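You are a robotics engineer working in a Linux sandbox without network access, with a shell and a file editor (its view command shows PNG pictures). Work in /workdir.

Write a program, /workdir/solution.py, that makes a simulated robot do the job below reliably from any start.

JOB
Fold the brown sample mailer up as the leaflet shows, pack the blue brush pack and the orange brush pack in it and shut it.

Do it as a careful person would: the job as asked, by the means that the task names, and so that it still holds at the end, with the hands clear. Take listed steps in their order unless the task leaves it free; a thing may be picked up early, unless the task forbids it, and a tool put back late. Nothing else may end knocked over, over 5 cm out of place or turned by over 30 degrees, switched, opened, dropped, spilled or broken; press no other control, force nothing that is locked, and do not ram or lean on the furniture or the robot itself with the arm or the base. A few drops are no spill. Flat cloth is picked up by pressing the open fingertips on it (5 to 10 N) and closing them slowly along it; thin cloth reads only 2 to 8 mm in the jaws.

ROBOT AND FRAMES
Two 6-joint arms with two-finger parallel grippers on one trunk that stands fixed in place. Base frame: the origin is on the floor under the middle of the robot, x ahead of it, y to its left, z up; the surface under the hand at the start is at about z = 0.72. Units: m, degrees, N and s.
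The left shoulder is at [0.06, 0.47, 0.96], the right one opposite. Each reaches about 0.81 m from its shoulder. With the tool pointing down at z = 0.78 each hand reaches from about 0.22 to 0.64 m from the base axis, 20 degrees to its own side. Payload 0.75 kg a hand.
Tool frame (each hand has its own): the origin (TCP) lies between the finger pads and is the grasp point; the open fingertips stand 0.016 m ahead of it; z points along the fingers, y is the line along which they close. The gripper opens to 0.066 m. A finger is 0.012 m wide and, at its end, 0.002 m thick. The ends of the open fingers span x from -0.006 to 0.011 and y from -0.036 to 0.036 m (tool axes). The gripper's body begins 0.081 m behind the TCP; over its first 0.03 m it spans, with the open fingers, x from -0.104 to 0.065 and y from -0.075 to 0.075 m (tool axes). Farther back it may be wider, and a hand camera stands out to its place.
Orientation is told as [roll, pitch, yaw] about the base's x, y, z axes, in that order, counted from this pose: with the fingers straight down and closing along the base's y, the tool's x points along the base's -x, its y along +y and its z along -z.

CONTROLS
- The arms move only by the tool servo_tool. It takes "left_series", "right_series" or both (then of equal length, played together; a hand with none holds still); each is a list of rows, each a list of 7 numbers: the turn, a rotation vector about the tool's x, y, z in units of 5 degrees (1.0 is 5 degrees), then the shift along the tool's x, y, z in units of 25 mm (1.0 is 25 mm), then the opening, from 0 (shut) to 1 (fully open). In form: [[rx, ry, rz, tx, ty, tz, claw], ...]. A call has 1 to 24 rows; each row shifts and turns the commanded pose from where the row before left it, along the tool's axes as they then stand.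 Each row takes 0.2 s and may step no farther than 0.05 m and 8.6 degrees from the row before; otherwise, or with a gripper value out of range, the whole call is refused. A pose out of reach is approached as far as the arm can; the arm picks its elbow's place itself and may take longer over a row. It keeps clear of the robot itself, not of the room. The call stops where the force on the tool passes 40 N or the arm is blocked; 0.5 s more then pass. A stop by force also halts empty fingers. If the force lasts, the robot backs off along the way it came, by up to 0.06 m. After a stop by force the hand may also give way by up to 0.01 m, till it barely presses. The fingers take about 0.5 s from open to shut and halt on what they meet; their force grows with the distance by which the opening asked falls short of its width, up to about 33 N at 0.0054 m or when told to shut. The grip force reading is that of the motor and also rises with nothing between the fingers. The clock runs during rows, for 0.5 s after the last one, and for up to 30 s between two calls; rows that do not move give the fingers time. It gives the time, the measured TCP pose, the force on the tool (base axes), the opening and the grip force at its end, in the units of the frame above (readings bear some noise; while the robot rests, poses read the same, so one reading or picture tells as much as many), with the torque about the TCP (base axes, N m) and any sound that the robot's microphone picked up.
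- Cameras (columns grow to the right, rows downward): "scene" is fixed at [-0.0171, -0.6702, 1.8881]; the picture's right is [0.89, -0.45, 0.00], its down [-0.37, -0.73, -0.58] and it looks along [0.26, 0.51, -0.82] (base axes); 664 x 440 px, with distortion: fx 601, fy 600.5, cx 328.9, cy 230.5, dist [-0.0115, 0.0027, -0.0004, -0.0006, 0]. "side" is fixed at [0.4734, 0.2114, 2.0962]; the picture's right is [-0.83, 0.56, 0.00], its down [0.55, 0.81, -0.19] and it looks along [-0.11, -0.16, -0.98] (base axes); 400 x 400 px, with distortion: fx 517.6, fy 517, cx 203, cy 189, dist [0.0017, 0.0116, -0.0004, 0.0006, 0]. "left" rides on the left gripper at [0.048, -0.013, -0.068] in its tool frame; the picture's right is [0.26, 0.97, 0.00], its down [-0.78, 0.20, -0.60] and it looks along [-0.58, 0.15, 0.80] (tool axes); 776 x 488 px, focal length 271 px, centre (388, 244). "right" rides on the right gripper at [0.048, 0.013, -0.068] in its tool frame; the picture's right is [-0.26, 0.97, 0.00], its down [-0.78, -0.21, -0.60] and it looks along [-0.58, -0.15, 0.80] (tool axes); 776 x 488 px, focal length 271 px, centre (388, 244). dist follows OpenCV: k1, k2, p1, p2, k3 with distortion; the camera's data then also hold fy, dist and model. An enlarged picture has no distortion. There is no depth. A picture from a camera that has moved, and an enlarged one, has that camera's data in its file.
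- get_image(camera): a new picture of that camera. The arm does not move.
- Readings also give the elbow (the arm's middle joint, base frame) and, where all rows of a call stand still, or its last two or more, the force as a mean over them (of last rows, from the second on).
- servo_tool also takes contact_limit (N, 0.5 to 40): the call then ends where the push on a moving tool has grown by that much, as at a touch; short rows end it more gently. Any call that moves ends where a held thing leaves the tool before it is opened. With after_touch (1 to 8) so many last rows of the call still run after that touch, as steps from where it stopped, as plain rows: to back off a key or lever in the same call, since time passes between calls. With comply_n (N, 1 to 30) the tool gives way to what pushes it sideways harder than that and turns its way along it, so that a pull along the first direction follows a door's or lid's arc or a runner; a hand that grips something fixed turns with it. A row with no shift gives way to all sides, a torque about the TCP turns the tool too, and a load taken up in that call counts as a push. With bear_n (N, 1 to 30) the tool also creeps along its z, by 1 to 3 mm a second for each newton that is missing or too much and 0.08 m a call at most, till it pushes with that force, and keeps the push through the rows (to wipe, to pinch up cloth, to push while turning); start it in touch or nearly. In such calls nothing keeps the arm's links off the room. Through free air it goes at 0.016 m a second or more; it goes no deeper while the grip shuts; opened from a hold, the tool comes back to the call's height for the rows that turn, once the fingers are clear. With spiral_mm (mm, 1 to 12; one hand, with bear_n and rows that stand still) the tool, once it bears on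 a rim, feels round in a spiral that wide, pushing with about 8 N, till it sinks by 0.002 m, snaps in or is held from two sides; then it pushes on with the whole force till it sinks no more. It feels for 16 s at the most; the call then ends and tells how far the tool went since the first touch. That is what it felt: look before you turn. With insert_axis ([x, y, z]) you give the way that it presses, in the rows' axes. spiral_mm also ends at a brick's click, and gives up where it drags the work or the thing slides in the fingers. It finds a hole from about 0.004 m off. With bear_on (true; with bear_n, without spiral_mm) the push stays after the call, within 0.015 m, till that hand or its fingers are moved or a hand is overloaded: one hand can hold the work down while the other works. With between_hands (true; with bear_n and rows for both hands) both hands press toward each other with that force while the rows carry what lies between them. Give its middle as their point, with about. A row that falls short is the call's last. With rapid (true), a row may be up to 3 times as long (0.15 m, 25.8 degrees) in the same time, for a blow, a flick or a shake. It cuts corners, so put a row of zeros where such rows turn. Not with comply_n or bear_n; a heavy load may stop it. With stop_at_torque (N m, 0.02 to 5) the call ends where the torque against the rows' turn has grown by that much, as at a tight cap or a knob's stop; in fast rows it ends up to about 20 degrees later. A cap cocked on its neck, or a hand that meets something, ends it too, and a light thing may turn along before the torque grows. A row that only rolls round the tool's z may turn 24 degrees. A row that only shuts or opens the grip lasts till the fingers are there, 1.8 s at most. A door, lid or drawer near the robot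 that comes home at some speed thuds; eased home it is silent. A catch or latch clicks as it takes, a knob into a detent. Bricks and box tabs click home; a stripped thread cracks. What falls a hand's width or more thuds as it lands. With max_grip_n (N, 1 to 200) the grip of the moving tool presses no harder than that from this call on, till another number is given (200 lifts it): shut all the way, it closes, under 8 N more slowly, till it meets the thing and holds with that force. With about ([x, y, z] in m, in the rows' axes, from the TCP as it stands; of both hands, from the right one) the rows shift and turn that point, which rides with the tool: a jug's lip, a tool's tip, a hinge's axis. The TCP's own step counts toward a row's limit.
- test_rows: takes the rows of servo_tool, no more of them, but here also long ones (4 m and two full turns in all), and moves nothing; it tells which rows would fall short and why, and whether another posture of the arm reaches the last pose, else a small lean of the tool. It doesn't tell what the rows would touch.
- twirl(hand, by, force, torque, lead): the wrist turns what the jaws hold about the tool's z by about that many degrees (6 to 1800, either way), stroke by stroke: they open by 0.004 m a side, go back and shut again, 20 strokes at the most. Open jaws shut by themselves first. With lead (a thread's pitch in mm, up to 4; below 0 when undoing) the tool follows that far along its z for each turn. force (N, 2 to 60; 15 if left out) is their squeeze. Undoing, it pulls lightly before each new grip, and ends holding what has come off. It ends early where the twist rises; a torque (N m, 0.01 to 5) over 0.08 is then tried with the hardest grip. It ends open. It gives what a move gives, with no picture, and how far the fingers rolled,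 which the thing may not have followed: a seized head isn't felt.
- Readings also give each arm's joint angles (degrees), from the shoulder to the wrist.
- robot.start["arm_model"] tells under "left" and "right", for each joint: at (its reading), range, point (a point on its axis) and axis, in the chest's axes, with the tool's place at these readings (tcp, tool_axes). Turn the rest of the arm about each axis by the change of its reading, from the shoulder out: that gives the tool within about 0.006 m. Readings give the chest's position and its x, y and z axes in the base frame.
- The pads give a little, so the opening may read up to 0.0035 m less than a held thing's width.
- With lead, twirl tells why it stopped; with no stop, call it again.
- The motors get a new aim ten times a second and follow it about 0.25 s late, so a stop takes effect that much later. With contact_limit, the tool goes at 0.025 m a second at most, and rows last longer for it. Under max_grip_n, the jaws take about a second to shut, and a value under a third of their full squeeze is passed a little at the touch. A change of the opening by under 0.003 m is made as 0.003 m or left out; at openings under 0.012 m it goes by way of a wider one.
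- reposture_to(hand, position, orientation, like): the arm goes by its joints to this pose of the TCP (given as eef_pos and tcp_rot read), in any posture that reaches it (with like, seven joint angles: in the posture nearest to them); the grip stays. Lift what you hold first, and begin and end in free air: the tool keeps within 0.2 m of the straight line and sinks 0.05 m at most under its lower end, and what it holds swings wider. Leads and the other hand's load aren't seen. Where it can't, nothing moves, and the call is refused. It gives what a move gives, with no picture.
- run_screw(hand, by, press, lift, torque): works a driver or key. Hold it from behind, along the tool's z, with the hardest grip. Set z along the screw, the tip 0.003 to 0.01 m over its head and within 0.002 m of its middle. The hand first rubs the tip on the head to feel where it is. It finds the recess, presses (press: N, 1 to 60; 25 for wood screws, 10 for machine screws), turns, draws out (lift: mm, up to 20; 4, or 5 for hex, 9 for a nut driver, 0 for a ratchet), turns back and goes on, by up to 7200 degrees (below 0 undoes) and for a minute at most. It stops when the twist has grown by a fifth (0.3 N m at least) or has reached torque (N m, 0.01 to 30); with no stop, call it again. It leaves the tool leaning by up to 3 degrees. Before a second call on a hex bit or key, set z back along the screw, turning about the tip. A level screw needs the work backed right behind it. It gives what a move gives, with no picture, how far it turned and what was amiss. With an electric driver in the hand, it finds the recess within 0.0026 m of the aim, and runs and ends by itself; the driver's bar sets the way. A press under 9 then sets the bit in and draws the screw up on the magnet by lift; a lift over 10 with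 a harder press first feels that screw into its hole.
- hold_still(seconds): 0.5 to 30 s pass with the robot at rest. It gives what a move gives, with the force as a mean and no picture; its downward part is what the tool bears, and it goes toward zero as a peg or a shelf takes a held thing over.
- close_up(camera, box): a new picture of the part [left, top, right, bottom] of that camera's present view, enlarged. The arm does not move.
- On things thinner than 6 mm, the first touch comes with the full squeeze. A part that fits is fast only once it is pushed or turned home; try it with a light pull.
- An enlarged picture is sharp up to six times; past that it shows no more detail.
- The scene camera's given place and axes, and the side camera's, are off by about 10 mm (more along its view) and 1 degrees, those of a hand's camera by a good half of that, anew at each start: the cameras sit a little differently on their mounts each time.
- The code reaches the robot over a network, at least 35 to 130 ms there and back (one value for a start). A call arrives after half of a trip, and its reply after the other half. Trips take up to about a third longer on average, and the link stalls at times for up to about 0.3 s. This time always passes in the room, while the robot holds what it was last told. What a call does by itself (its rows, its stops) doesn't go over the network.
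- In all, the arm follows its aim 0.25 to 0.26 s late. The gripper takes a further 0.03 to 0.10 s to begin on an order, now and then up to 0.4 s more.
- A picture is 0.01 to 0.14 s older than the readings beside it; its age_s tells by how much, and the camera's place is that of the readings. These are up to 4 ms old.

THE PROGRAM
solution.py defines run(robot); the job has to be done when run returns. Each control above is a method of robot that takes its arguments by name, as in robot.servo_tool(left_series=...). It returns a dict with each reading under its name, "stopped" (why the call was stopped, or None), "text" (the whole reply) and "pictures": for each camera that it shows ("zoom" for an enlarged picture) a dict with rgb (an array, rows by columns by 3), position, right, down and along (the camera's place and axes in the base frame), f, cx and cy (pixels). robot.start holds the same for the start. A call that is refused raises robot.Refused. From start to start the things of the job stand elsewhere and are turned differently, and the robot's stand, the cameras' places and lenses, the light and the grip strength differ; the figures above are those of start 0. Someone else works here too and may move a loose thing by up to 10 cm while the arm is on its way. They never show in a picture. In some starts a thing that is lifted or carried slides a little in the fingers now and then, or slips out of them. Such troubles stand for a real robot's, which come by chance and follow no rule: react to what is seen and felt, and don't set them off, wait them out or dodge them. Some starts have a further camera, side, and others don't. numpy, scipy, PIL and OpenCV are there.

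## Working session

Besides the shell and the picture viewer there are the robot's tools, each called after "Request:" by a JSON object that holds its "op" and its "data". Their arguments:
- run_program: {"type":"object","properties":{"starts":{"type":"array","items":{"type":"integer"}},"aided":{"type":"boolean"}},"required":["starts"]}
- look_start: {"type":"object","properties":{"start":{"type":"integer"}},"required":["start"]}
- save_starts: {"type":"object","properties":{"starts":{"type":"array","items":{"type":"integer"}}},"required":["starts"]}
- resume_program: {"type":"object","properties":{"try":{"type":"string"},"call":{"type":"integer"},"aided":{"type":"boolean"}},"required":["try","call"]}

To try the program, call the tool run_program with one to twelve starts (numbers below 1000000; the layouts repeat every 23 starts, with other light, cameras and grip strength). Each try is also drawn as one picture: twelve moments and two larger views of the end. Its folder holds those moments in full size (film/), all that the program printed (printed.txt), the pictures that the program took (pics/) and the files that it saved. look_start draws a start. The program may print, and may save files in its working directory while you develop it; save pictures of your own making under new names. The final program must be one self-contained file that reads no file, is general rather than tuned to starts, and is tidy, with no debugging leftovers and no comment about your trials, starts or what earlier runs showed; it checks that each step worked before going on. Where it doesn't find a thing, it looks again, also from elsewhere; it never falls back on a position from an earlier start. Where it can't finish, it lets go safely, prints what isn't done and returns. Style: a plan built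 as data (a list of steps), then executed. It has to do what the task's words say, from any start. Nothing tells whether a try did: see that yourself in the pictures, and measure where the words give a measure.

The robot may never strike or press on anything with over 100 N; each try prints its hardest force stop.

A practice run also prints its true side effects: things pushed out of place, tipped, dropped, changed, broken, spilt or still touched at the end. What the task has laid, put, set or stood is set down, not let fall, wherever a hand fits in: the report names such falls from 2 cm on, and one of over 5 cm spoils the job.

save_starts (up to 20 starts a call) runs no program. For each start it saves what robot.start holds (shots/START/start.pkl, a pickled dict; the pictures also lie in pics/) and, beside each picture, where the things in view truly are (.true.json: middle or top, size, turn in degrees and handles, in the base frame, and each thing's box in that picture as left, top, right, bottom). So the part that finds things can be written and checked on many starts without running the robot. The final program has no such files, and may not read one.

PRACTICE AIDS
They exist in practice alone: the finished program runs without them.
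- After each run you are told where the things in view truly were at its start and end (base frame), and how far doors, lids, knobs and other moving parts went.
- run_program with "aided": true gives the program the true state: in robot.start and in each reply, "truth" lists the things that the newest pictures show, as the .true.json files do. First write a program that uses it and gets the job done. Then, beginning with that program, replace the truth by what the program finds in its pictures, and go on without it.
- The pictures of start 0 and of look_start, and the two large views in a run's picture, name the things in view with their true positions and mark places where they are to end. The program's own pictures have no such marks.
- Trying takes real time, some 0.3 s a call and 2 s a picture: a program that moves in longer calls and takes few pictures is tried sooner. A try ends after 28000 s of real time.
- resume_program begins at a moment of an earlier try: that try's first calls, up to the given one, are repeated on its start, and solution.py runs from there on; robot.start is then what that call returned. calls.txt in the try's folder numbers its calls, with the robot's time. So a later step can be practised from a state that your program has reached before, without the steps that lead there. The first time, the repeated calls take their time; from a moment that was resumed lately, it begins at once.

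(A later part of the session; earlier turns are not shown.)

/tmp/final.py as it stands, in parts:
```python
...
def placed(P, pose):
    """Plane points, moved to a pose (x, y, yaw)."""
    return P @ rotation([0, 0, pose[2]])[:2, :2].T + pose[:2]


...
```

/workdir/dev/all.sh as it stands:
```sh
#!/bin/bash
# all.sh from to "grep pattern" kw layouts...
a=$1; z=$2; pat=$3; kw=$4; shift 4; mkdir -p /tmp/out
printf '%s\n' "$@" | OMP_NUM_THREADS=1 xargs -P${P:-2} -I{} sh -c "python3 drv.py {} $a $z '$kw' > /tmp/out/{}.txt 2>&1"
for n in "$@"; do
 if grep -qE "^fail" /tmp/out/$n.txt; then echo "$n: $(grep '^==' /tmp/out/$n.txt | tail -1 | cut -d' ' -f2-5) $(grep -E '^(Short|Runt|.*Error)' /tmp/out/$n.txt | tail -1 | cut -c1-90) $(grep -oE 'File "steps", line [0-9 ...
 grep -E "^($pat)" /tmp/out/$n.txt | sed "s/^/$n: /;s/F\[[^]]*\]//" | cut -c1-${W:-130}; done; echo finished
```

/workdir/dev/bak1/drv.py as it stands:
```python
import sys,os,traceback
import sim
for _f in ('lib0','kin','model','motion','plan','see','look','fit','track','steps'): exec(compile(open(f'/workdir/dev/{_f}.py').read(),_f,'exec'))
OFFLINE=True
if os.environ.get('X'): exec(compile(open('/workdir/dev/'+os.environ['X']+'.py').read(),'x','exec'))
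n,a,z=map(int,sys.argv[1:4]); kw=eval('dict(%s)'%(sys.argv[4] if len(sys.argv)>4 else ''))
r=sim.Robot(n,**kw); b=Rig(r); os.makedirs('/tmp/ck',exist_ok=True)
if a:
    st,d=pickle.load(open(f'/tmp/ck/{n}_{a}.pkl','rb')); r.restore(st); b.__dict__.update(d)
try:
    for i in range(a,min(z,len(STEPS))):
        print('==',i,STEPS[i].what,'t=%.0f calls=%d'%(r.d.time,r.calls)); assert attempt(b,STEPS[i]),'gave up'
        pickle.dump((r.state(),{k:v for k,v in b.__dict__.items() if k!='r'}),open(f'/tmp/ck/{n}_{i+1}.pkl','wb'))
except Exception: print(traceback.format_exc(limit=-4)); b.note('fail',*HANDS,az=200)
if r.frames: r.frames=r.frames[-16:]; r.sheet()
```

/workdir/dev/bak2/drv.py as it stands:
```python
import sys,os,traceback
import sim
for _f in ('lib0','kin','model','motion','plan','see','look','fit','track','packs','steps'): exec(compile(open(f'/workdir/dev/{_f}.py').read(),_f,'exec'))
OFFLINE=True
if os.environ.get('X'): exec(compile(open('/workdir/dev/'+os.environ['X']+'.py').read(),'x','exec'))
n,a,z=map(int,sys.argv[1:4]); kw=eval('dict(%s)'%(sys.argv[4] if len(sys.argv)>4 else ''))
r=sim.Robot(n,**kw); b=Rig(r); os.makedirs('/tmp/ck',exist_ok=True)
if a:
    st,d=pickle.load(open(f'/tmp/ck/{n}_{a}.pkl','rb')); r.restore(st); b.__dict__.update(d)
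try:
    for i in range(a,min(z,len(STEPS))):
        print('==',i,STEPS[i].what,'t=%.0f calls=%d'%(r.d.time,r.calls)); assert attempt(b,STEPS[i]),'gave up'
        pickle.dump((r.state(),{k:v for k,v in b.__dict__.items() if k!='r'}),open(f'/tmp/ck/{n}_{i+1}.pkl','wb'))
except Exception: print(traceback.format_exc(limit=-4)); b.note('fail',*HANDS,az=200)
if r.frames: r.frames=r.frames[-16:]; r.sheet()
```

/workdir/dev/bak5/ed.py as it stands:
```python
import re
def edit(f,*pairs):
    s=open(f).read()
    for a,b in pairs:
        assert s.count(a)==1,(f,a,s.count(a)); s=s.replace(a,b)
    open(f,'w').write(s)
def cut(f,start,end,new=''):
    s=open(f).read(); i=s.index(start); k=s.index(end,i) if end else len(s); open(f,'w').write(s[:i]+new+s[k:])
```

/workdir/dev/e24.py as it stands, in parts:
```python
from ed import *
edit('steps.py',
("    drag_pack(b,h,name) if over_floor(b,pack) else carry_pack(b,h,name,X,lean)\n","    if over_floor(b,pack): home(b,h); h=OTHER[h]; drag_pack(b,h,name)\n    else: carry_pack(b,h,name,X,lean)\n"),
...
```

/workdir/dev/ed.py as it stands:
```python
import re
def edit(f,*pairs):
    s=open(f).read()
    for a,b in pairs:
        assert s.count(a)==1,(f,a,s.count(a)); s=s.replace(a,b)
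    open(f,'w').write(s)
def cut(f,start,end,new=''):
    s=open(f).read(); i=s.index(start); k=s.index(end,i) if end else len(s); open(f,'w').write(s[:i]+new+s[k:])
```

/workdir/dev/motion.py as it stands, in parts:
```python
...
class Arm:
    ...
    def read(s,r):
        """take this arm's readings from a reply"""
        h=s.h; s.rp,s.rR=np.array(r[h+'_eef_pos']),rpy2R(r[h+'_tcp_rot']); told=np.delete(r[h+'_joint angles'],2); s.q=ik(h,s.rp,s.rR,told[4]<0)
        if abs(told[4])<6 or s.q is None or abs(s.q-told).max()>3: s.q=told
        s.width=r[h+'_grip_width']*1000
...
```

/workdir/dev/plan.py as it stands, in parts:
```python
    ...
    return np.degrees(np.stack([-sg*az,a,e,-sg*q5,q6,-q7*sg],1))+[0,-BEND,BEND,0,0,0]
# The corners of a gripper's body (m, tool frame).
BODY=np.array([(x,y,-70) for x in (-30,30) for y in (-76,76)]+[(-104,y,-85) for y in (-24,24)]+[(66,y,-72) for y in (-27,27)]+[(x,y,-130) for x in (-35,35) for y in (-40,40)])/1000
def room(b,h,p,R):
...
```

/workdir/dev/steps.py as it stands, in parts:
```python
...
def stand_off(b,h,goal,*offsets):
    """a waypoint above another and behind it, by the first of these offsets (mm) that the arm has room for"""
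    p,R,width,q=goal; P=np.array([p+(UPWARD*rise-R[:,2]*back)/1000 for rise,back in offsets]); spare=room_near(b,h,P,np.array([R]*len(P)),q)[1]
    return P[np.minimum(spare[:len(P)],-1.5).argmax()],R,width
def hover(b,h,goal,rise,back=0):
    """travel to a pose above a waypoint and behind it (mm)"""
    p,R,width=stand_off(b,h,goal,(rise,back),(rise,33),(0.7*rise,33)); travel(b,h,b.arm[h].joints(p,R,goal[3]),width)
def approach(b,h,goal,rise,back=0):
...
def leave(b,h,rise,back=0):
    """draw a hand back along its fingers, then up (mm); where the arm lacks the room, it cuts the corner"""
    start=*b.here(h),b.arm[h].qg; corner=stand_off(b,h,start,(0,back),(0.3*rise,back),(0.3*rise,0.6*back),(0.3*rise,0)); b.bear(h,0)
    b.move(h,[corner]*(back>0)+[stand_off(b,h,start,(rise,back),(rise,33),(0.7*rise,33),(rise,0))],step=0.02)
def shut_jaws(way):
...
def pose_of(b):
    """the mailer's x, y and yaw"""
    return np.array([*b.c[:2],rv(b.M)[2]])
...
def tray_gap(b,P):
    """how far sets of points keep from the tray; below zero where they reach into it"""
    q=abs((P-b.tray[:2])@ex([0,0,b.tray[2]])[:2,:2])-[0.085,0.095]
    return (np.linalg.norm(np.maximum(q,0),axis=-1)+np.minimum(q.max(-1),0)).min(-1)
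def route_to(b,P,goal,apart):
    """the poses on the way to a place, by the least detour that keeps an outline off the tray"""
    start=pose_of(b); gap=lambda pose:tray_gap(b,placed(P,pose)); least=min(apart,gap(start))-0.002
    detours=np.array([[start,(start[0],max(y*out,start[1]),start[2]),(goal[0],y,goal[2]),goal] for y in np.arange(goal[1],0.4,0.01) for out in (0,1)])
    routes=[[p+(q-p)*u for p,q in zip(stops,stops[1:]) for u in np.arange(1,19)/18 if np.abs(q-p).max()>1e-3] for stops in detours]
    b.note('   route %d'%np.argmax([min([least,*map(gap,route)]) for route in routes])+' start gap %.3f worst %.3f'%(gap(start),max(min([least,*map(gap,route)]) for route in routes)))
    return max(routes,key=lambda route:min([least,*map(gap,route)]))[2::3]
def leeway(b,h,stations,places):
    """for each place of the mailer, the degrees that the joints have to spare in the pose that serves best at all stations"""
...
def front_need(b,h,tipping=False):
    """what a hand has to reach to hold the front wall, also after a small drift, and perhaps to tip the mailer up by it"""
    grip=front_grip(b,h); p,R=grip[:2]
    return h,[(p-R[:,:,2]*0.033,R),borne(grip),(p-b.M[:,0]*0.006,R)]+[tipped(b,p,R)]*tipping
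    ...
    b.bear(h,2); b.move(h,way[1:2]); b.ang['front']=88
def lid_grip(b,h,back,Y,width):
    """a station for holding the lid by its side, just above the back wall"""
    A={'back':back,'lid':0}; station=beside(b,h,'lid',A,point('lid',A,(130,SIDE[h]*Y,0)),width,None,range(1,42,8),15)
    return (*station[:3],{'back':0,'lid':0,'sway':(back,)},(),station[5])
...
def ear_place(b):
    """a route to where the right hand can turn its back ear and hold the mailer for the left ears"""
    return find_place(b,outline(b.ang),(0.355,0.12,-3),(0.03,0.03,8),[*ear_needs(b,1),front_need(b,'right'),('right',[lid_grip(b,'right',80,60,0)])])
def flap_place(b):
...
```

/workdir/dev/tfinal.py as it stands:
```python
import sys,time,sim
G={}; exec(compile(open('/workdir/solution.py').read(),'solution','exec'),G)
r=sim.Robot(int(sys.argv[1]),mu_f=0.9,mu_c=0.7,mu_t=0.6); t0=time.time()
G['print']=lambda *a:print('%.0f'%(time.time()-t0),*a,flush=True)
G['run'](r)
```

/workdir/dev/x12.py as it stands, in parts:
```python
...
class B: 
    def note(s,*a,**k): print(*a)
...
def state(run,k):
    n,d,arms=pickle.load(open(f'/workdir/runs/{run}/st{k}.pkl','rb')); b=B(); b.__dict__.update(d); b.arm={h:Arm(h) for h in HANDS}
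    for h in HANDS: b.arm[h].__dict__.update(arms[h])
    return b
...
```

```bash
cd /workdir/dev; python3 - <<'E'
from ed import *
edit('steps.py',
("stand_off(b,h,goal,(rise,back),(rise,33),(0.7*rise,33)); travel","stand_off(b,h,goal,(rise,back),(rise,max(back,33)),(0.7*rise,max(back,33))); travel"),
("stand_off(b,h,start,(rise,back),(rise,33),(0.7*rise,33),(rise,0))]","stand_off(b,h,start,(rise,back),(rise,max(back,33)),(0.7*rise,max(back,33)),(rise,0))]"))
E
grep -A16 "Short.*pack is not in the jaws" ../runs/059_start100/log.txt | tail -8 | cut -c1-150
cat > x14.py <<'E'
exec(open('x12.py').read().split("if __name__")[0])
for run in ('061_start118','061_start137','061_start122'):
    for k,place in ((5,ear_place),(9,flap_place),(12,wall_place)):
        b=state(run,k); print(run,k,(pose_of(b)*[1,1,57.3]).round(3)); r=place(b); print(len(r),(np.array(r[5::6])*[1,1,57.3]).round(3).tolist())
E
time python3 x14.py
```

```text
   blue b at [ 164. -202.   13.] tilt 0  0.96 err [ 4.  0. -0.] yaw 0.8 true tilt 0
   blue b at [ 163. -203.   14.] tilt 1  0.87 err [ 3. -0.  1.] yaw 0.8 true tilt 0
   steer 67 (30,-93,-93) (31,-132,-78) (31,-132,-78)
   blue b at [ 164. -202.   13.] tilt 0  0.76 err [3. 0. 0.] yaw 1.4 true tilt 0
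pack gripped r[ 167 -243   15] F[-1  0  4] w37  |m [-1  1] 0 t0 
   look#451 v1 hit 1.00/15 BAD err [ 1.3 -0.6 -0.6]  glance
pack down r[  8 -38  42] F[-1  2  6] w37 topR=85 innerR=94 |m [-1  1] 0 t3 
pack in r[ -4 -43 122] F[ 1  0 -2] w46 lid=0 |m [-8 -5] 2 t0 
061_start118 5 [ 0.328  0.214 16.683]
   place [  0.38    0.18  -27.002] spare [29. 11. 10. 19.]
   route 8 start gap 0.001 worst -0.001
12 [[0.38, 0.22, -27.002], [0.38, 0.18, -27.002]]
061_start118 9 [  0.358   0.159 -23.241]
   place [0.34 0.23 0.  ] spare [15.  9. 12. 20.]
   route 1 start gap 0.012 worst 0.010
12 [[0.358, 0.23, -23.241], [0.34, 0.23, 0.0]]
061_start118 12 [0.338 0.235 1.899]
   place [0.345 0.1   3.   ] spare [12. 18. 13.]
   route 0 start gap 0.153 worst 0.006
6 [[0.345, 0.1, 3.0]]
061_start137 5 [ 0.359  0.264 -0.845]
   place [  0.365   0.2   -24.002] spare [27.  9.  8. 17.]
   route 12 start gap 0.017 worst 0.014
12 [[0.365, 0.26, -24.002], [0.365, 0.2, -24.002]]
061_start137 9 [  0.356   0.201 -26.642]
   place [0.33 0.26 0.  ] spare [17.  5. 12. 16.]
   route 3 start gap 0.030 worst 0.014
18 [[0.356, 0.27, -26.642], [0.33, 0.27, 0.0], [0.33, 0.26, 0.0]]
061_start137 12 [0.321 0.262 1.802]
   place [0.335 0.13  3.   ] spare [11. 18.  7.]
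   route 0 start gap 0.148 worst 0.006
6 [[0.335, 0.13, 3.0]]
061_start122 5 [0.321 0.172 6.596]
   place [ 0.355  0.13  -6.   ] spare [29. 18. 11. 17.]
   route 0 start gap 0.055 worst 0.014
6 [[0.355, 0.13, -6.0]]
061_start122 9 [ 0.349  0.115 -7.344]
   place [0.345 0.14  0.   ] spare [10. 18. 20. 28.]
   route 1 start gap 0.020 worst 0.014
12 [[0.349, 0.14, -7.344], [0.345, 0.14, 0.0]]
061_start122 12 [0.353 0.143 0.76 ]
   place [0.345 0.05  3.   ] spare [17. 12. 20.]
   route 0 start gap 0.147 worst 0.006
6 [[0.345, 0.05, 3.0]]
real	0m37.231s
user	0m31.402s
sys	0m4.052s
```

```bash
cd /workdir/dev; python3 - <<'E'
from ed import *
edit('steps.py',
('''    start=pose_of(b); gap=lambda pose:tray_gap(b,placed(P,pose)); least=min(apart,gap(start))-0.002
''','''    start=pose_of(b); gap=lambda pose:tray_gap(b,placed(P,pose)); needs=np.minimum(apart,gap(start)+0.001*np.arange(54))-0.002
'''),
('''    b.note('   route %d'%np.argmax([min([least,*map(gap,route)]) for route in routes])+' start gap %.3f worst %.3f'%(gap(start),max(min([least,*map(gap,route)]) for route in routes)))
    return max(routes,key=lambda route:min([least,*map(gap,route)]))[2::3]
''','''    lacks=[max([0]+[need-gap(pose) for need,pose in zip(needs,route)]) for route in routes]; b.note('   route %d start gap %.3f lack %.3f'%(np.argmin(lacks),gap(start),min(lacks)))
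    return routes[np.argmin(lacks)][2::3]
'''))
E
python3 x14.py | grep -A3 " 5 \[" ; time ./all.sh 0 24 "   place|   route|  stopped|  not yet|   Short|  while" "mu_f=0.9,mu_c=0.7,mu_t=0.6" 3 22 7 5 | uniq | cut -c1-170
```

```text
061_start118 5 [ 0.328  0.214 16.683]
   place [  0.38    0.18  -27.002] spare [29. 11. 10. 19.]
   route 12 start gap 0.001 lack 0.000
12 [[0.38, 0.24, -27.002], [0.38, 0.18, -27.002]]
--
061_start137 5 [ 0.359  0.264 -0.845]
   place [  0.365   0.2   -24.002] spare [27.  9.  8. 17.]
   route 12 start gap 0.017 lack 0.000
12 [[0.365, 0.26, -24.002], [0.365, 0.2, -24.002]]
--
061_start122 5 [0.321 0.172 6.596]
   place [ 0.355  0.13  -6.   ] spare [29. 18. 11. 17.]
   route 0 start gap 0.055 lack 0.000
6 [[0.355, 0.13, -6.0]]
3:    place [0.345 0.23  0.   ] spare [6.]
3:    route 0 start gap 0.053 lack 0.000
3:    place [0.345 0.23  0.   ] spare [6.]
3:    route 0 start gap 0.053 lack 0.000
3:    place [  0.38    0.17  -27.002] spare [29. 13. 11. 20.]
3:    route 13 start gap 0.016 lack 0.000
3:    place [  0.38    0.17  -27.002] spare [29. 13. 11. 20.]
3:    route 14 start gap 0.006 lack 0.000
3:    place [  0.38    0.17  -27.002] spare [29. 13. 11. 20.]
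3:    route 0 start gap 0.027 lack 0.000
3:    place [0.335 0.23  0.   ] spare [13.  9. 11. 20.]
3:    route 1 start gap 0.032 lack 0.000
3:    place [0.34 0.09 3.  ] spare [11. 16. 14.]
3:    route 0 start gap 0.150 lack 0.000
3:    place [0.355 0.15  3.   ] spare [20. 19.]
3:    route 0 start gap 0.010 lack 0.000
22:    place [ 0.355  0.27  -3.   ] spare [13.]
22:    route 1 start gap 0.013 lack 0.000
22:    place [ 0.355  0.27  -3.   ] spare [13.]
22:    route 1 start gap 0.013 lack 0.000
22:    place [  0.37    0.19  -30.002] spare [28. 11.  4. 19.]
22:    route 16 start gap 0.015 lack 0.000
22:    place [  0.37    0.19  -30.002] spare [28. 11.  4. 19.]
22:    route 18 start gap 0.008 lack 0.000
22:    place [  0.37    0.19  -30.002] spare [28. 11.  4. 19.]
22:    route 0 start gap 0.021 lack 0.000
22:    place [0.335 0.27  0.   ] spare [13.  3. 11. 14.]
22:    route 1 start gap 0.022 lack 0.000
22:    place [0.34 0.13 3.  ] spare [11. 16.  6.]
22:    route 0 start gap 0.152 lack 0.000
22:    Short Short force [('roll_wall', 345), ('wring', 327), ('move', 116), ('send', 99)]
22:   stopped: force
22:    place [0.355 0.16  3.   ] spare [20. 18.]
22:    route 0 start gap 0.014 lack 0.000
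7:    place [ 0.355  0.18  -3.   ] spare [13.]
7:    route 0 start gap 0.097 lack 0.000
7:    place [ 0.355  0.18  -3.   ] spare [13.]
7:    route 0 start gap 0.097 lack 0.000
7:    place [ 0.35  0.12 -3.  ] spare [29. 19. 17. 17.]
7:    route 0 start gap 0.055 lack 0.000
7:    place [ 0.35  0.12 -3.  ] spare [29. 19. 17. 17.]
7:    route 0 start gap 0.054 lack 0.000
7:    place [ 0.35  0.12 -3.  ] spare [29. 19. 17. 17.]
7:    route 0 start gap 0.016 lack 0.000
7:    place [0.345 0.13  0.   ] spare [19. 22. 17. 30.]
7:    route 0 start gap 0.020 lack 0.000
7:    place [0.345 0.05  3.   ] spare [14. 19. 20.]
7:    route 0 start gap 0.137 lack 0.000
7:    place [0.355 0.16  3.   ] spare [20. 18.]
7:    route 0 start gap 0.052 lack 0.000
5:    place [0.35 0.2  0.  ] spare [9.]
5:    route 0 start gap 0.007 lack 0.000
5:    place [0.35 0.2  0.  ] spare [9.]
5:    route 0 start gap 0.007 lack 0.000
5:    place [ 0.35   0.15  -9.001] spare [29. 16. 11. 17.]
5:    route 0 start gap 0.020 lack 0.000
5:    place [ 0.35   0.15  -9.001] spare [29. 16. 11. 17.]
5:    route 0 start gap 0.019 lack 0.000
5:    place [ 0.35   0.15  -9.001] spare [29. 16. 11. 17.]
5:    route 0 start gap 0.020 lack 0.000
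5:    place [ 0.355  0.17  -6.   ] spare [10. 16. 28. 26.]
5:    route 0 start gap 0.024 lack 0.000
5:    place [0.345 0.06  3.   ] spare [14. 19. 19.]
5:    route 0 start gap 0.107 lack 0.000
5:    place [0.355 0.16  3.   ] spare [20. 18.]
5:    route 0 start gap 0.007 lack 0.000
finished
real	6m51.232s
user	12m48.136s
sys	0m23.035s
```

```bash
cd /workdir/dev; python3 build.py; cp ../solution.py final_062.py; diff final_060.py ../solution.py | grep '^>' | cut -c1-125; (OMP_NUM_THREADS=1 timeout 420 python3 tfinal.py 3 > /tmp/tf3.txt 2>&1 &) ; OMP_NUM_THREADS=1 timeout 420 python3 tfinal.py 22 > /tmp/tf22.txt 2>&1; cat /tmp/tf3.txt /tmp/tf22.txt
```

```text
unused set() set() set()
3409 lines; 0 too long
>             raise NoWay('out of reach for the %s arm' % self.hand)
>             raise NoWay('the %s arm is at a joint limit' % self.hand)
>             elif why:
>                 raise Short(why)
>             elif 'out of reach' in self.last['text']:
>                 raise NoWay('out of reach')
> def margins(rig, hand, Q, width):
>     """How far (mm) an arm at these joint angles keeps from the room, from the other arm and from the mailer."""
>     return np.c_[room, apart, gap - through]
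> 
> 
> def gaps(rig, hand, Q, width):
>     """How far (mm) an arm at these joint angles keeps from everything around it."""
>     return margins(rig, hand, Q, width).min(1)
>     ends = margins(rig, hand, np.array([q0, q]), max(width, a.opening))
>             want,
>             np.min(
>                 [e - 2 + 150 * np.linalg.norm(tips - t, axis=1)[:, None] for e, t in zip(ends, tips[[0, -1]])], axis=0
>             )
>         spare = (margins(rig, hand, Q, max(width, a.opening)) - need).min()
> def stand_off(rig, hand, goal, *offsets):
>     """A waypoint above another and behind it, by the first of these offsets (mm) that the arm has room for."""
>     p, R, width, q = goal
>     P = np.array([p + (UPWARD * rise - R[:, 2] * back) / 1000 for rise, back in offsets])
>     spare = room_near(rig, hand, P, np.array([R] * len(P)), q)[1]
>     return (P[np.minimum(spare[:len(P)], -1.5).argmax()], R, width)
> 
> 
>     p, R, width = stand_off(rig, hand, goal, (rise, back), (rise, max(back, 33)), (0.7 * rise, max(back, 33)))
>     travel(rig, hand, rig.arm[hand].joints(p, R, goal[3]), width)
>     """Draw a hand back along its fingers, then up (mm); where the arm lacks the room, it cuts the corner."""
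>     start = (*rig.here(hand), rig.arm[hand].q_goal)
>     corner = stand_off(rig, hand, start, (0, back), (0.3 * rise, back), (0.3 * rise, 0.6 * back), (0.3 * rise, 0))
>     rig.move(
>         hand,
>         [corner] * (back > 0)
>         + [stand_off(rig, hand, start, (rise, back), (rise, max(back, 33)), (0.7 * rise, max(back, 33)), (rise, 0))],
>         step=0.02
>     )
>     """How far sets of points keep from the tray; below zero where they reach into it."""
>     q = abs((P - rig.tray[:2]) @ rotation([0, 0, rig.tray[2]])[:2, :2]) - [0.085, 0.095]
>     return (np.linalg.norm(np.maximum(q, 0), axis=-1) + np.minimum(q.max(-1), 0)).min(-1)
> 
> 
> def route_to(rig, P, goal, apart):
>     """The poses on the way to a place, by the least detour that keeps an outline off the tray."""
>     start = pose_of(rig)
> 
>     def gap(pose):
>         return tray_gap(rig, placed(P, pose))
> 
>     needs = np.minimum(apart, gap(start) + 0.001 * np.arange(54)) - 0.002
>     detours = np.array(
>         [
>             [start, (start[0], max(y * out, start[1]), start[2]), (goal[0], y, goal[2]), goal]
>             for y in np.arange(goal[1], 0.4, 0.01)
>             for out in (0, 1)
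>         ]
>     )
>     routes = [
>         [
>             p + (q - p) * u
>             for p, q in zip(stops, stops[1:])
>             for u in np.arange(1, 19) / 18 if np.abs(q - p).max() > 0.001
>         ]
>         for stops in detours
>     ]
>     lacks = [max([0] + [need - gap(pose) for need, pose in zip(needs, route)]) for route in routes]
>     return routes[np.argmin(lacks)][2::3]
>     return route_to(rig, P, goal, apart)
>             rig.move(hand, [opened(w, max(0, was - 7))], step=0.003, ang=3, resume=False, max_grip_n=20)
>     leans = [(t, m) for t in range(4, 37, 4) for m in (s, -s)]
>     """What a hand has to reach to hold the front wall, also after a small drift, and perhaps to tip the mailer up by
>     it.
>     """
>     return (
>         hand,
>         [(p - R[:, :, 2] * 0.033, R), borne(grip), (p - rig.axes[:, 0] * 0.006, R)] + [tipped(rig, p, R)] * tipping
>     )
>         [front_grip(rig, hand, np.clip(2 * out + 18, 30, 66), max(0, out - 25)), grip, borne(grip), *later, grip],
>     approach(rig, hand, way[0], 40, 15)
>         acts += [lambda hand=hand: leave(rig, hand, 0, 40), lambda hand=hand: leave(rig, hand, 60)] * int(low) + [
>             lambda hand=hand: home(rig, hand)
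>         ]
>     for tries in range(8):
>         rig.attempt = min(tries, 4)
>                     look(rig, HANDS[1 - tries % 2], *step.hinges, 'wingL', 'wingR', views=2)
0 find the mailer and the tray
17 fold the front wall up
32   stopped: force
32   while backing off: force
78 lift a back ear
87 raise the back wall
97 crease the back wall
115 bring the mailer near
137 turn the right back ear in
149 turn the left back ear in
178 turn the left front ear in
212 shift the mailer for its right side
218   stopped: the mailer has been moved
252 turn the right front ear in
263 raise the right outer wall
0 find the mailer and the tray
17 fold the front wall up
52 lift a back ear
61 raise the back wall
70 crease the back wall
88 bring the mailer near
110 turn the right back ear in
121 turn the left back ear in
129   stopped: force
147   stopped: force
165   stopped: force
184   stopped: force
204   stopped: force
225   stopped: force
248   stopped: force
269   stopped: force
269 Not done: turn the left back ear in; turn the left front ear in; shift the mailer for its right side; turn the right front ear in; raise the right outer wall; draw the mailer near; raise the left outer wall; roll the left wall in; roll the right wall in; make room for packing; pack the blue brush pack; push the blue brush pack to the back; pack the orange brush pack; fold the tuck flap; fold the right wing; fold the left wing; shut the lid
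```

```bash
cd /workdir/dev; grep -n "force" sim.py | cut -c1-260 | head; (E=1 Q=1 OMP_NUM_THREADS=1 timeout 100 python3 drv.py 3 0 2 'mu_f=0.9,mu_c=0.7,mu_t=0.6' > /tmp/e3.txt 2>&1 &); E=1 Q=1 OMP_NUM_THREADS=1 timeout 175 python3 drv.py 22 0 8 'mu_f=0.9,mu_c=0.7,mu_t=0.6' > /tmp/e22.txt 2>&1; awk '/^== 7/{f=1} f' /tmp/e22.txt | head -32 | cut -c1-260; grep -B8 -A4 Short /tmp/e3.txt | cut -c1-240 | head -40
```

```text
48:        act+=f'<position name="{h}g" joint="{h}fp" kp="24000" kv="300" forcerange="-66 66"/>'
80:                F=min(45,s.maxgrip[h]); m.actuator_forcerange[s.ai[h]+6]=(-F,66)
120:            r.update({h+'_eef_pos':p.tolist(),h+'_tcp_rot':R2rpy(R).tolist(),h+'_wrist_force':s.F[h].tolist(),h+'_wrist_torque':[0,0,0],h+'_grip_width':max(0,2*s.d.qpos[s.m.joint(h+'fp').qposadr[0]]),h+'_gripper_force':max(0,-s.d.actuator_force[s.ai[h]+6]/
150:                    s.wait(0.5); return s.reply('force')
== 7 turn the left back ear in t=333 calls=189 real 171
```

```bash
cd /workdir/dev; sed -n 140,152p sim.py | cut -c1-300; grep -E "^(==|  stopped|   Short)" /tmp/e3.txt; E=1 Q=1 OMP_NUM_THREADS=1 timeout 50 python3 drv.py 22 7 8 'mu_f=0.9,mu_c=0.7,mu_t=0.6' > /tmp/e22.txt 2>&1; head -32 /tmp/e22.txt | cut -c1-260; grep -E "^(place|   place|carried)" /tmp/e22.txt | head -2
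```

```text
                s.cmd[h]=(p+R@r[3:6]*0.025,R@ex(np.radians(r[:3]*5))); to[h]=(s.aim[h],s.solve(h,*s.cmd[h])); T=max(T,int(np.ceil(abs(to[h][1]-to[h][0]).max()/9)))
                if abs(to[h][1]-to[h][0]).max()>60: raise RuntimeError(f'{h} joint jump {to[h]}')
                if not r[:6].any() and abs(r[6]-s.claw[h])>0.05: T=max(T,12 if s.maxgrip[h]<100 else 6)
                s.claw[h]=r[6]
            for k in range(T):
                for h,(a,b) in to.items(): s.aim[h]=a+(b-a)*(k+1)/T
                s.wait(0.1)
                big=max(np.linalg.norm(s.F[h]) for h in ser)>40; over=big and getattr(s,'big',False); s.big=big
                if over:
                    for h in ser: s.aim[h]=np.degrees(s.d.qpos[s.qi[h]])-s.bias[h]; s.cmd[h]=fk(h,s.aim[h])
                    s.wait(0.5); return s.reply('force')
        s.wait(0.5); return s.reply(None)
    def reposture_to(s,hand,position,orientation,like=None):
== 0 find the mailer and the tray t=0 calls=1 real 0
== 1 fold the front wall up t=58 calls=43 real 27
== 7 turn the left back ear in t=333 calls=190 real 0
```

```bash
cd /workdir/dev; (E=1 Q=1 OMP_NUM_THREADS=1 timeout 60 python3 -u drv.py 3 1 2 'mu_f=0.9,mu_c=0.7,mu_t=0.6' > /tmp/e3.txt 2>&1 &); E=1 Q=1 OMP_NUM_THREADS=1 timeout 45 python3 -u drv.py 22 7 8 'mu_f=0.9,mu_c=0.7,mu_t=0.6' > /tmp/e22.txt 2>&1; head -24 /tmp/e22.txt | cut -c1-300; sleep 15; grep -B8 -A4 Short /tmp/e3.txt | cut -c1-300 | head -30
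```

```text
== 7 turn the left back ear in t=333 calls=190 real 0
   look#0 v1 hit 0.99/184 err [ 0.5 -0.4  0. ] back 74+0  
   place [  0.38    0.18  -36.003] spare [30. 12.  6. 21.]
   route 0 start gap 0.025 lack 0.000
   steer 20 (89,-90,4) (89,-90,6)
     q [ 65  51 117  11 -78  11] gap 19 edge 99 through 0 low 19
     q [ 62  57  97   9 -63   9] gap 13 edge 54 through 0 low 19
     q [ 63  57  96  10 -63   5] gap 15 edge 54 through 0 low 19
     q [ 62  58  93   9 -60   6] gap 19 edge 99 through 0 low 19
     q [ 61  59  90   8 -58   6] gap 19 edge 99 through 0 low 19
   travel right 4 2 [68. inf 33. -9. inf 35.]
  ! stopped: force
   Short Short force [('hold_by', 255), ('take_lid', 227), ('approach', 17), ('hover', 14), ('travel', 71), ('jaws', 139), ('send', 99)]
stopped l[-180   35  426] F[0 0 0] w30 r[  68 -165  139] F[ 2 -3 32] w44 back=74 lid=3 |m [-1  0] -0 t0 L.tipp>lid:13 L.tipm>lid:13 L.rail>wingL:16 L.tipp>wingL:11 L.tipm>wingL:8 R.wrist>platform:96
   pose [  0.359   0.165 -36.142] ('left', array([  5., -15., 105.,  51., 115.,  79.]), array([  5., -16., 105.,  52., 115.,  79.])) ('right', array([ 65.,  40., 125.,  11., -76.,  10.]), array([ 65.,  43., 124.,  11., -77.,  11.]))
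  stopped: force
   look#0 v1 hit 0.99/196 err [-0.  0.  0.] bearL 8-1 wingL 1-0 wingR 1-0  
   look#0 v2 hit 0.97/316 err [0. 0. 0.] bearL 8-0 wingL 1-0 wingR 1-0  
   look#0 v1 hit 0.96/208 err [ 0.2 -0.3 -0. ] back 74+0  
   place [  0.38    0.18  -36.003] spare [30. 12.  6. 21.]
   route 0 start gap 0.025 lack 0.000
   steer 21 (89,-90,4) (89,-90,6)
     q [ 65  51 117  11 -78  11] gap 19 edge 99 through 0 low 19
     q [ 62  57  96   9 -63   9] gap 12 edge 54 through 0 low 19
     q [ 46  23 135  -5  21 -39] gap 21 edge 99 through 0 low 53
     q [ 39  26 126  12  38 -61] gap 22 edge 99 through 0 low 51
     q [ 35  31 117  17  53 -68] gap 19 edge 99 through 0 low 43
     q [ 31  37 108  19  67 -71] gap 15 edge 99 through 0 low 33
     q [ 29  45  99  21  81 -73] gap 10 edge 99 through 0 low 22
   look#0 v1 hit 0.96/94 err [-0.1  0.3  0. ]  glance
pressed l[-79   0   1] F[ 0  0 18] w60  |m [0 0] -0 t0 L.tipp>front:3 L.tipm>front:4 L.tipp>floor:18
  ! stopped: force
   Short Short force [('front_wall', 146), ('lever', 110), ('jaws', 139), ('send', 99)]
stopped l[-77   0   1] F[-4  2 14] w55 r[ -41 -433  384] F[0 0 0] w66  |m [-1  0] -0 t0 L.tipm>table:22 L.tipp>floor:30 L.tipm>front:13
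   pose [0.345 0.267 0.229] ('left', array([ 46.,  23., 135.,  -5.,  21., -39.]), array([ 46.,  24., 136.,  -5.,  21., -39.])) ('right', array([30., -5., 95., 40., 81., 82.]), array([30., -5., 94., 41., 82., 82.]))
  stopped: force
  ! stopped: force
```

```bash
cd /workdir/dev; python3 - <<'E'
from ed import *
edit('plan.py',("# The corners of a gripper's body (m, tool frame).","# The corners of a gripper's body and of the wrist behind it (m, tool frame)."),
("[(x,y,-130) for x in (-35,35) for y in (-40,40)]","[(x,y,z) for x in (-35,35) for y in (-40,40) for z in (-130,-220)]"))
edit('steps.py',("('right',[lid_grip(b,'right',80,60,0)])])","('right',[lid_grip(b,'right',80,Y,0) for Y in (60,183)])])"),
('''"""what a hand has to reach to hold the front wall, also after a small drift, and perhaps to tip the mailer up by it"""''','''"""what a hand has to reach to hold the front wall, even after a drift, and perhaps to tip the mailer by it"""'''))
E
grep -n "wrist" sim.py | cut -c1-330 | head -4; grep -o "platform[^/]*/" sim.py | head -2; python3 x14.py | grep -A1 " 5 \[" ; (E=1 OMP_NUM_THREADS=1 timeout 300 python3 -u drv.py 22 5 12 'mu_f=0.9,mu_c=0.7,mu_t=0.6' > /tmp/e22.txt 2>&1 &) ; P=1 ./all.sh 5 12 "   place|  stopped|  not yet|   Short|  while" "mu_f=0.9,mu_c=0.7,mu_t=0.6" 22 3 | uniq | cut -c1-170; sleep 45; grep -E "^(==|   place|   Short|  not)" /tmp/e22.txt | uniq | cut -c1-200
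```

```text
44:<body pos="0 0 .3" gravcomp="1">{J(3,f"0 0 {-sg}")}<geom name="{h}.fore2" type="box" pos="0 0 -.04" size=".025 .04 .06" {C}/><body gravcomp="1">{J(4,"0 1 0")}<geom name="{h}.wrist" type="box" pos="0 0 .035" size=".03 .04 .04" {C}/>
120:            r.update({h+'_eef_pos':p.tolist(),h+'_tcp_rot':R2rpy(R).tolist(),h+'_wrist_force':s.F[h].tolist(),h+'_wrist_torque':[0,0,0],h+'_grip_width':max(0,2*s.d.qpos[s.m.joint(h+'fp').qposadr[0]]),h+'_gripper_force':max(0,-s.d.actuator_force[s.ai[h]+6]/2),h+'_joint angles':[*q[:2],0,*q[2:]]})
184:            if n in [camera+'.'+k for k in ('cam','rail','motor','mount','wrist','fore2')]: continue
platform" type="box" pos="0.04 0 .70" size=".12 .6 .133" rgba=".4 .4 .4 1"/
061_start118 5 [ 0.328  0.214 16.683]
   place [  0.38    0.18  -27.002] spare [29. 11. 10. 19.]
--
061_start137 5 [ 0.359  0.264 -0.845]
   place [  0.365   0.2   -24.002] spare [27.  9.  8. 17.]
--
061_start122 5 [0.321 0.172 6.596]
   place [ 0.355  0.13  -6.   ] spare [29. 18. 11. 17.]
22:    place [  0.37    0.19  -30.002] spare [28. 11.  4. 19.]
22:    place [0.335 0.27  0.   ] spare [13.  3. 11. 14.]
3:    place [  0.38    0.17  -27.002] spare [29. 13. 11. 20.]
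3:    place [0.335 0.23  0.   ] spare [13.  9. 11. 20.]
finished
== 5 bring the mailer near t=271 calls=153 real 0
   place [  0.365   0.16  -36.003] spare [33. 17.  4. 16.]
== 6 turn the right back ear in t=306 calls=177 real 25
== 7 turn the left back ear in t=332 calls=190 real 37
   place [  0.38    0.18  -36.003] spare [30. 12.  6. 21.]
== 8 turn the left front ear in t=377 calls=219 real 67
== 9 shift the mailer for its right side t=421 calls=246 real 94
   Short Short the mailer has been moved [('hold_by', 255), ('take_front', 216), ('approach', 18), ('glance', 69)]
   place [0.335 0.27  0.   ] spare [13.  3. 11. 14.]
== 10 turn the right front ear in t=467 calls=282 real 130
== 11 raise the right outer wall t=493 calls=295 real 139
```

```bash
cd /workdir/dev; awk '/^== 7/{f=1} /^== 10/{f=0} f' /tmp/e22.txt | cut -c1-230 | head -44
```

```text
== 7 turn the left back ear in t=332 calls=190 real 37
   look#0 v1 hit 0.99/184 err [ 0.5 -0.5  0.1] back 74+0  
   place [  0.38    0.18  -36.003] spare [30. 12.  6. 21.]
   route 0 start gap 0.025 lack 0.000
   steer 47 (66,-84,64) (65,-85,70)
   travel right 3 2 [68. inf 33. 45. inf 34.]
   look#0 v1 hit 1.00/228 err [ 0.5 -0.2  0.1]  glance
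lid gripped r[ 70 -59  80] F[ 0 -1  1] w3 back=74 lid=3 |m [-3  9] 0 t0 L.tipp>lid:13 L.tipm>lid:13 L.rail>wingL:15 L.tipp>wingL:11 L.tipm>wingL:8 R.rail>wingR:3 R.tipm>lid:7 R.tipm>wingR:17 R.tipp>lid:16 R.tipp>wingR:5
   look#0 v1 hit 0.99/146 moved [ 3 10  0] err [ 0.4 -0.2  0.1] back 75+1  
   steer 6 (56,115,176) (40,108,147) (48,125,-155) (40,126,-156) (40,126,-156) (40,126,-156)
   travel left 3 2 [87. inf 65. 81. inf 10.]
start l[ 84 158  48] F[0 0 0] w0 lid=5 |m [0 0] -0 t0 R.tipp>lid:18 R.tipm>lid:10 R.rail>wingR:17 R.tipp>wingR:8 R.tipm>wingR:17
ear in l[39 60 31] F[-2  2  1] w0 bearL=154 |m [0 0] -0 t0 R.tipp>lid:19 R.tipm>lid:10 R.rail>wingR:22 R.tipp>wingR:6 R.tipm>wingR:18 L.tipp>bearL:4 L.finp>bearL:5
ear done l[ 15 140 110] F[0 0 0] w0 bearL=91 |m [0 0] -0 t0 R.tipp>lid:18 R.tipm>lid:7 R.rail>wingR:16 R.tipp>wingR:6 R.tipm>wingR:18 L.tipp>bearL:2
   look#0 v1 hit 0.92/133 err [0.3 0.1 0.1] back 74+0 bearL 91-2  
== 8 turn the left front ear in t=377 calls=219 real 67
   look#0 v1 hit 0.95/207 err [ 0.2 -0.4 -0.1] front 73-0  
   steer 34 (28,-94,91) (28,-94,91)
   look#0 v1 hit 1.00/110 err [ 0.4 -0.4 -0. ]  glance
front gripped r[-53 -54  49] F[-1  0  1] w3 front=88 back=76 lid=2 wingR=1 |m [0 0] -0 t0 R.tipp>lid:14 R.tipm>lid:7 R.rail>wingR:11 R.tipp>wingR:6 R.tipm>wingR:17 R.tipp>front:26 R.tipm>front:25
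   look#0 v1 hit 1.00/120 err [0.4 0.4 0.1] back 76+1  
   steer 4 (48,94,-179) (48,94,-179) (48,94,-179) (48,78,163) (48,78,163) (48,78,163)
start l[-84 158  48] F[0 0 0] w0  |m [0 0] -0 t0 R.tipp>front:26 R.tipm>front:24
ear in l[-32  60  29] F[1 3 0] w0 fearL=154 |m [ 0 -1] -0 t0 R.tipp>front:25 R.tipm>front:24 L.finp>fearL:1 L.tipp>fearL:3
ear done l[-15 140 110] F[0 0 0] w0 fearL=91 |m [ 0 -1] 0 t0 R.tipp>front:25 R.tipm>front:24 L.tipp>fearL:2
   look#0 v1 hit 0.67/87 err [-0.7  0.4 -0.2] front 88-1 fearL 91-2  
== 9 shift the mailer for its right side t=421 calls=246 real 94
   look#0 v1 hit 0.97/93 err [ 0.5 -0.2  0.1] front 80-0  
   steer 9 (20,95,89) (25,53,96)
   look#0 v1 hit 0.79/63 moved [-6 -6  0] err [-0.6 -9.  -0.2] bearL 91+6 OFF glance
   Short Short the mailer has been moved [('hold_by', 255), ('take_front', 216), ('approach', 18), ('glance', 69)]
stopped l[-54  66 133] F[0 0 0] w40 r[ 350 -313  362] F[0 0 0] w30 front=80 |m [0 0] -0 t0 R.tipp>front:24 R.tipm>front:23
   pose [  0.364   0.174 -36.138] ('left', array([ 23.,  14., 114.,  24.,  58.,  63.]), array([ 23.,  14., 113.,  24.,  58.,  63.])) ('right', array([ 30.,  -5.,  95., -13.,  59.,  24.]), array([ 30.,  -7.,  95., -13.,  59.,  24.]
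  stopped: the mailer has been moved
   look#0 v1 hit 0.97/209 err [0.  0.5 0. ] wingL 1-0 wingR 1-0  
   look#0 v2 hit 0.98/427 err [0.  0.4 0. ] wingL 1-0 wingR 1-0  
   look#0 v1 hit 1.00/94 err [ 0.1 -0.1  0. ] front 80-0  
   steer 9 (20,95,89) (25,53,96)
   look#0 v1 hit 0.89/56 err [-0.  -0.7  0. ]  glance
front gripped l[-53  56  45] F[-2  0  4] w3 front=88 |m [0 0] -0 t0 L.tipp>front:23 L.tipm>front:22
   look#0 v1 hit 0.95/195 err [ 0.3 -0.4 -0.1] back 76+0  
   place [0.335 0.27  0.   ] spare [13.  3. 11. 14.]
   route 1 start gap 0.028 lack 0.000
carried to [0.335 0.27  0.   ] l[-54  57  45] F[-1  0  0] w3 back=77 |m [-2  1] -0 t0 L.tipp>front:32 L.tipm>front:29
```

```bash
cd /workdir/dev; python3 - <<'E'
from ed import *
edit('steps.py',("def lid_grip(b,h,back,Y,width):","def lid_grip(b,h,back,Y,width,most=41):"),("width,None,range(1,42,8),15)","width,None,range(1,most+1,8),15)"),
("[lid_grip(b,'right',80,Y,0) for Y in (60,183)]","[lid_grip(b,'right',80,Y,0,9) for Y in (60,183)]"))
E
python3 x14.py | grep -A1 " 5 \[" ; (E=1 OMP_NUM_THREADS=1 timeout 300 python3 -u drv.py 22 5 10 'mu_f=0.9,mu_c=0.7,mu_t=0.6' > /tmp/e22.txt 2>&1 &) ; P=1 ./all.sh 5 9 "   place|  stopped|  not yet|   Short|  while|lid gripped" "mu_f=0.9,mu_c=0.7,mu_t=0.6" 22 3 | uniq | cut -c1-170; sleep 20; grep -E "^(==|   place|   Short|  not|lid gripped|   steer)" /tmp/e22.txt | uniq | cut -c1-120
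```

```text
061_start118 5 [ 0.328  0.214 16.683]
   place [  0.38    0.18  -27.002] spare [29. 11. 10. 12.]
--
061_start137 5 [ 0.359  0.264 -0.845]
   place [  0.365   0.2   -24.002] spare [27.  9.  8. 10.]
--
061_start122 5 [0.321 0.172 6.596]
   place [ 0.355  0.13  -6.   ] spare [29. 18. 11. 10.]
22:    place [  0.38    0.2   -30.002] spare [27.  9.  5.  8.]
22: lid gripped l[63 61 80]  w3 back=79 lid=3 |m [ -2 -11] 0 t0 R.tipp>innerR:6 R.tipm>innerR:10 L.rail>wingL:6 L.tipp>lid:19 L.ti
22:    place [  0.38    0.2   -30.002] spare [27.  9.  5.  8.]
22: lid gripped r[ 70 -60  78]  w3 back=76 lid=1 wingL=1 |m [0 0] -0 t0 L.rail>wingL:6 R.tipp>lid:23 R.tipm>lid:23
3:    place [  0.38    0.17  -27.002] spare [29. 13. 11. 12.]
3: lid gripped l[63 61 81]  w3 back=79 lid=3 |m [ -2 -11] 0 t0 R.tipp>innerR:5 R.tipm>innerR:10 L.rail>wingL:6 L.tipp>lid:8 L.tipm
3:    place [  0.38    0.17  -27.002] spare [29. 13. 11. 12.]
3: lid gripped r[ 58 -60  79]  w3 back=84 lid=1 wingL=1 |m [-1  0] 0 t0 L.rail>wingL:5 R.tipp>lid:22 R.tipm>lid:23
finished
== 5 bring the mailer near t=271 calls=153 real 0
   place [  0.365   0.21  -24.002] spare [25.  7.  4.  9.]
   steer 28 (89,90,-7) (89,90,-6) (89,69,-27)
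lid gripped l[63 60 78] F[0 0 0] w3 back=82 |m [0 0] -0 t0 R.tipp>innerR:6 R.tipm>innerR:10 L.tipp>lid:23 L.tipm>lid:22 
   place [  0.365   0.21  -24.002] spare [25.  7.  4.  9.]
== 6 turn the right back ear in t=307 calls=177 real 23
   steer 32 (48,-94,106) (48,-94,77) (56,-101,8) (56,-101,-16) (56,-101,-5) (56,-101,24)
== 7 turn the left back ear in t=336 calls=190 real 35
   place [  0.365   0.21  -24.002] spare [25.  7.  4.  9.]
   steer 25 (89,-90,5) (89,-90,6)
lid gripped r[ 68 -60  78] F[0 0 0] w3 lid=0 bearL=8 |m [0 0] -0 t0 L.tipp>lid:23 L.tipm>lid:22 L.finm>bearL:0 R.tipp>li
   steer 5 (48,110,-160) (48,110,-160) (48,110,-160) (40,126,-156) (40,126,-156) (40,126,-156)
== 8 turn the left front ear in t=389 calls=223 real 67
   steer 33 (36,-93,-89) (36,-93,-89)
   steer 5 (48,94,-179) (40,90,180) (40,90,180) (48,94,-165) (48,94,-165) (48,94,-165)
== 9 shift the mailer for its right side t=439 calls=251 real 95
   steer 10 (16,97,89) (22,46,95)
   place [0.335 0.27  0.   ] spare [13.  3. 11. 14.]
```

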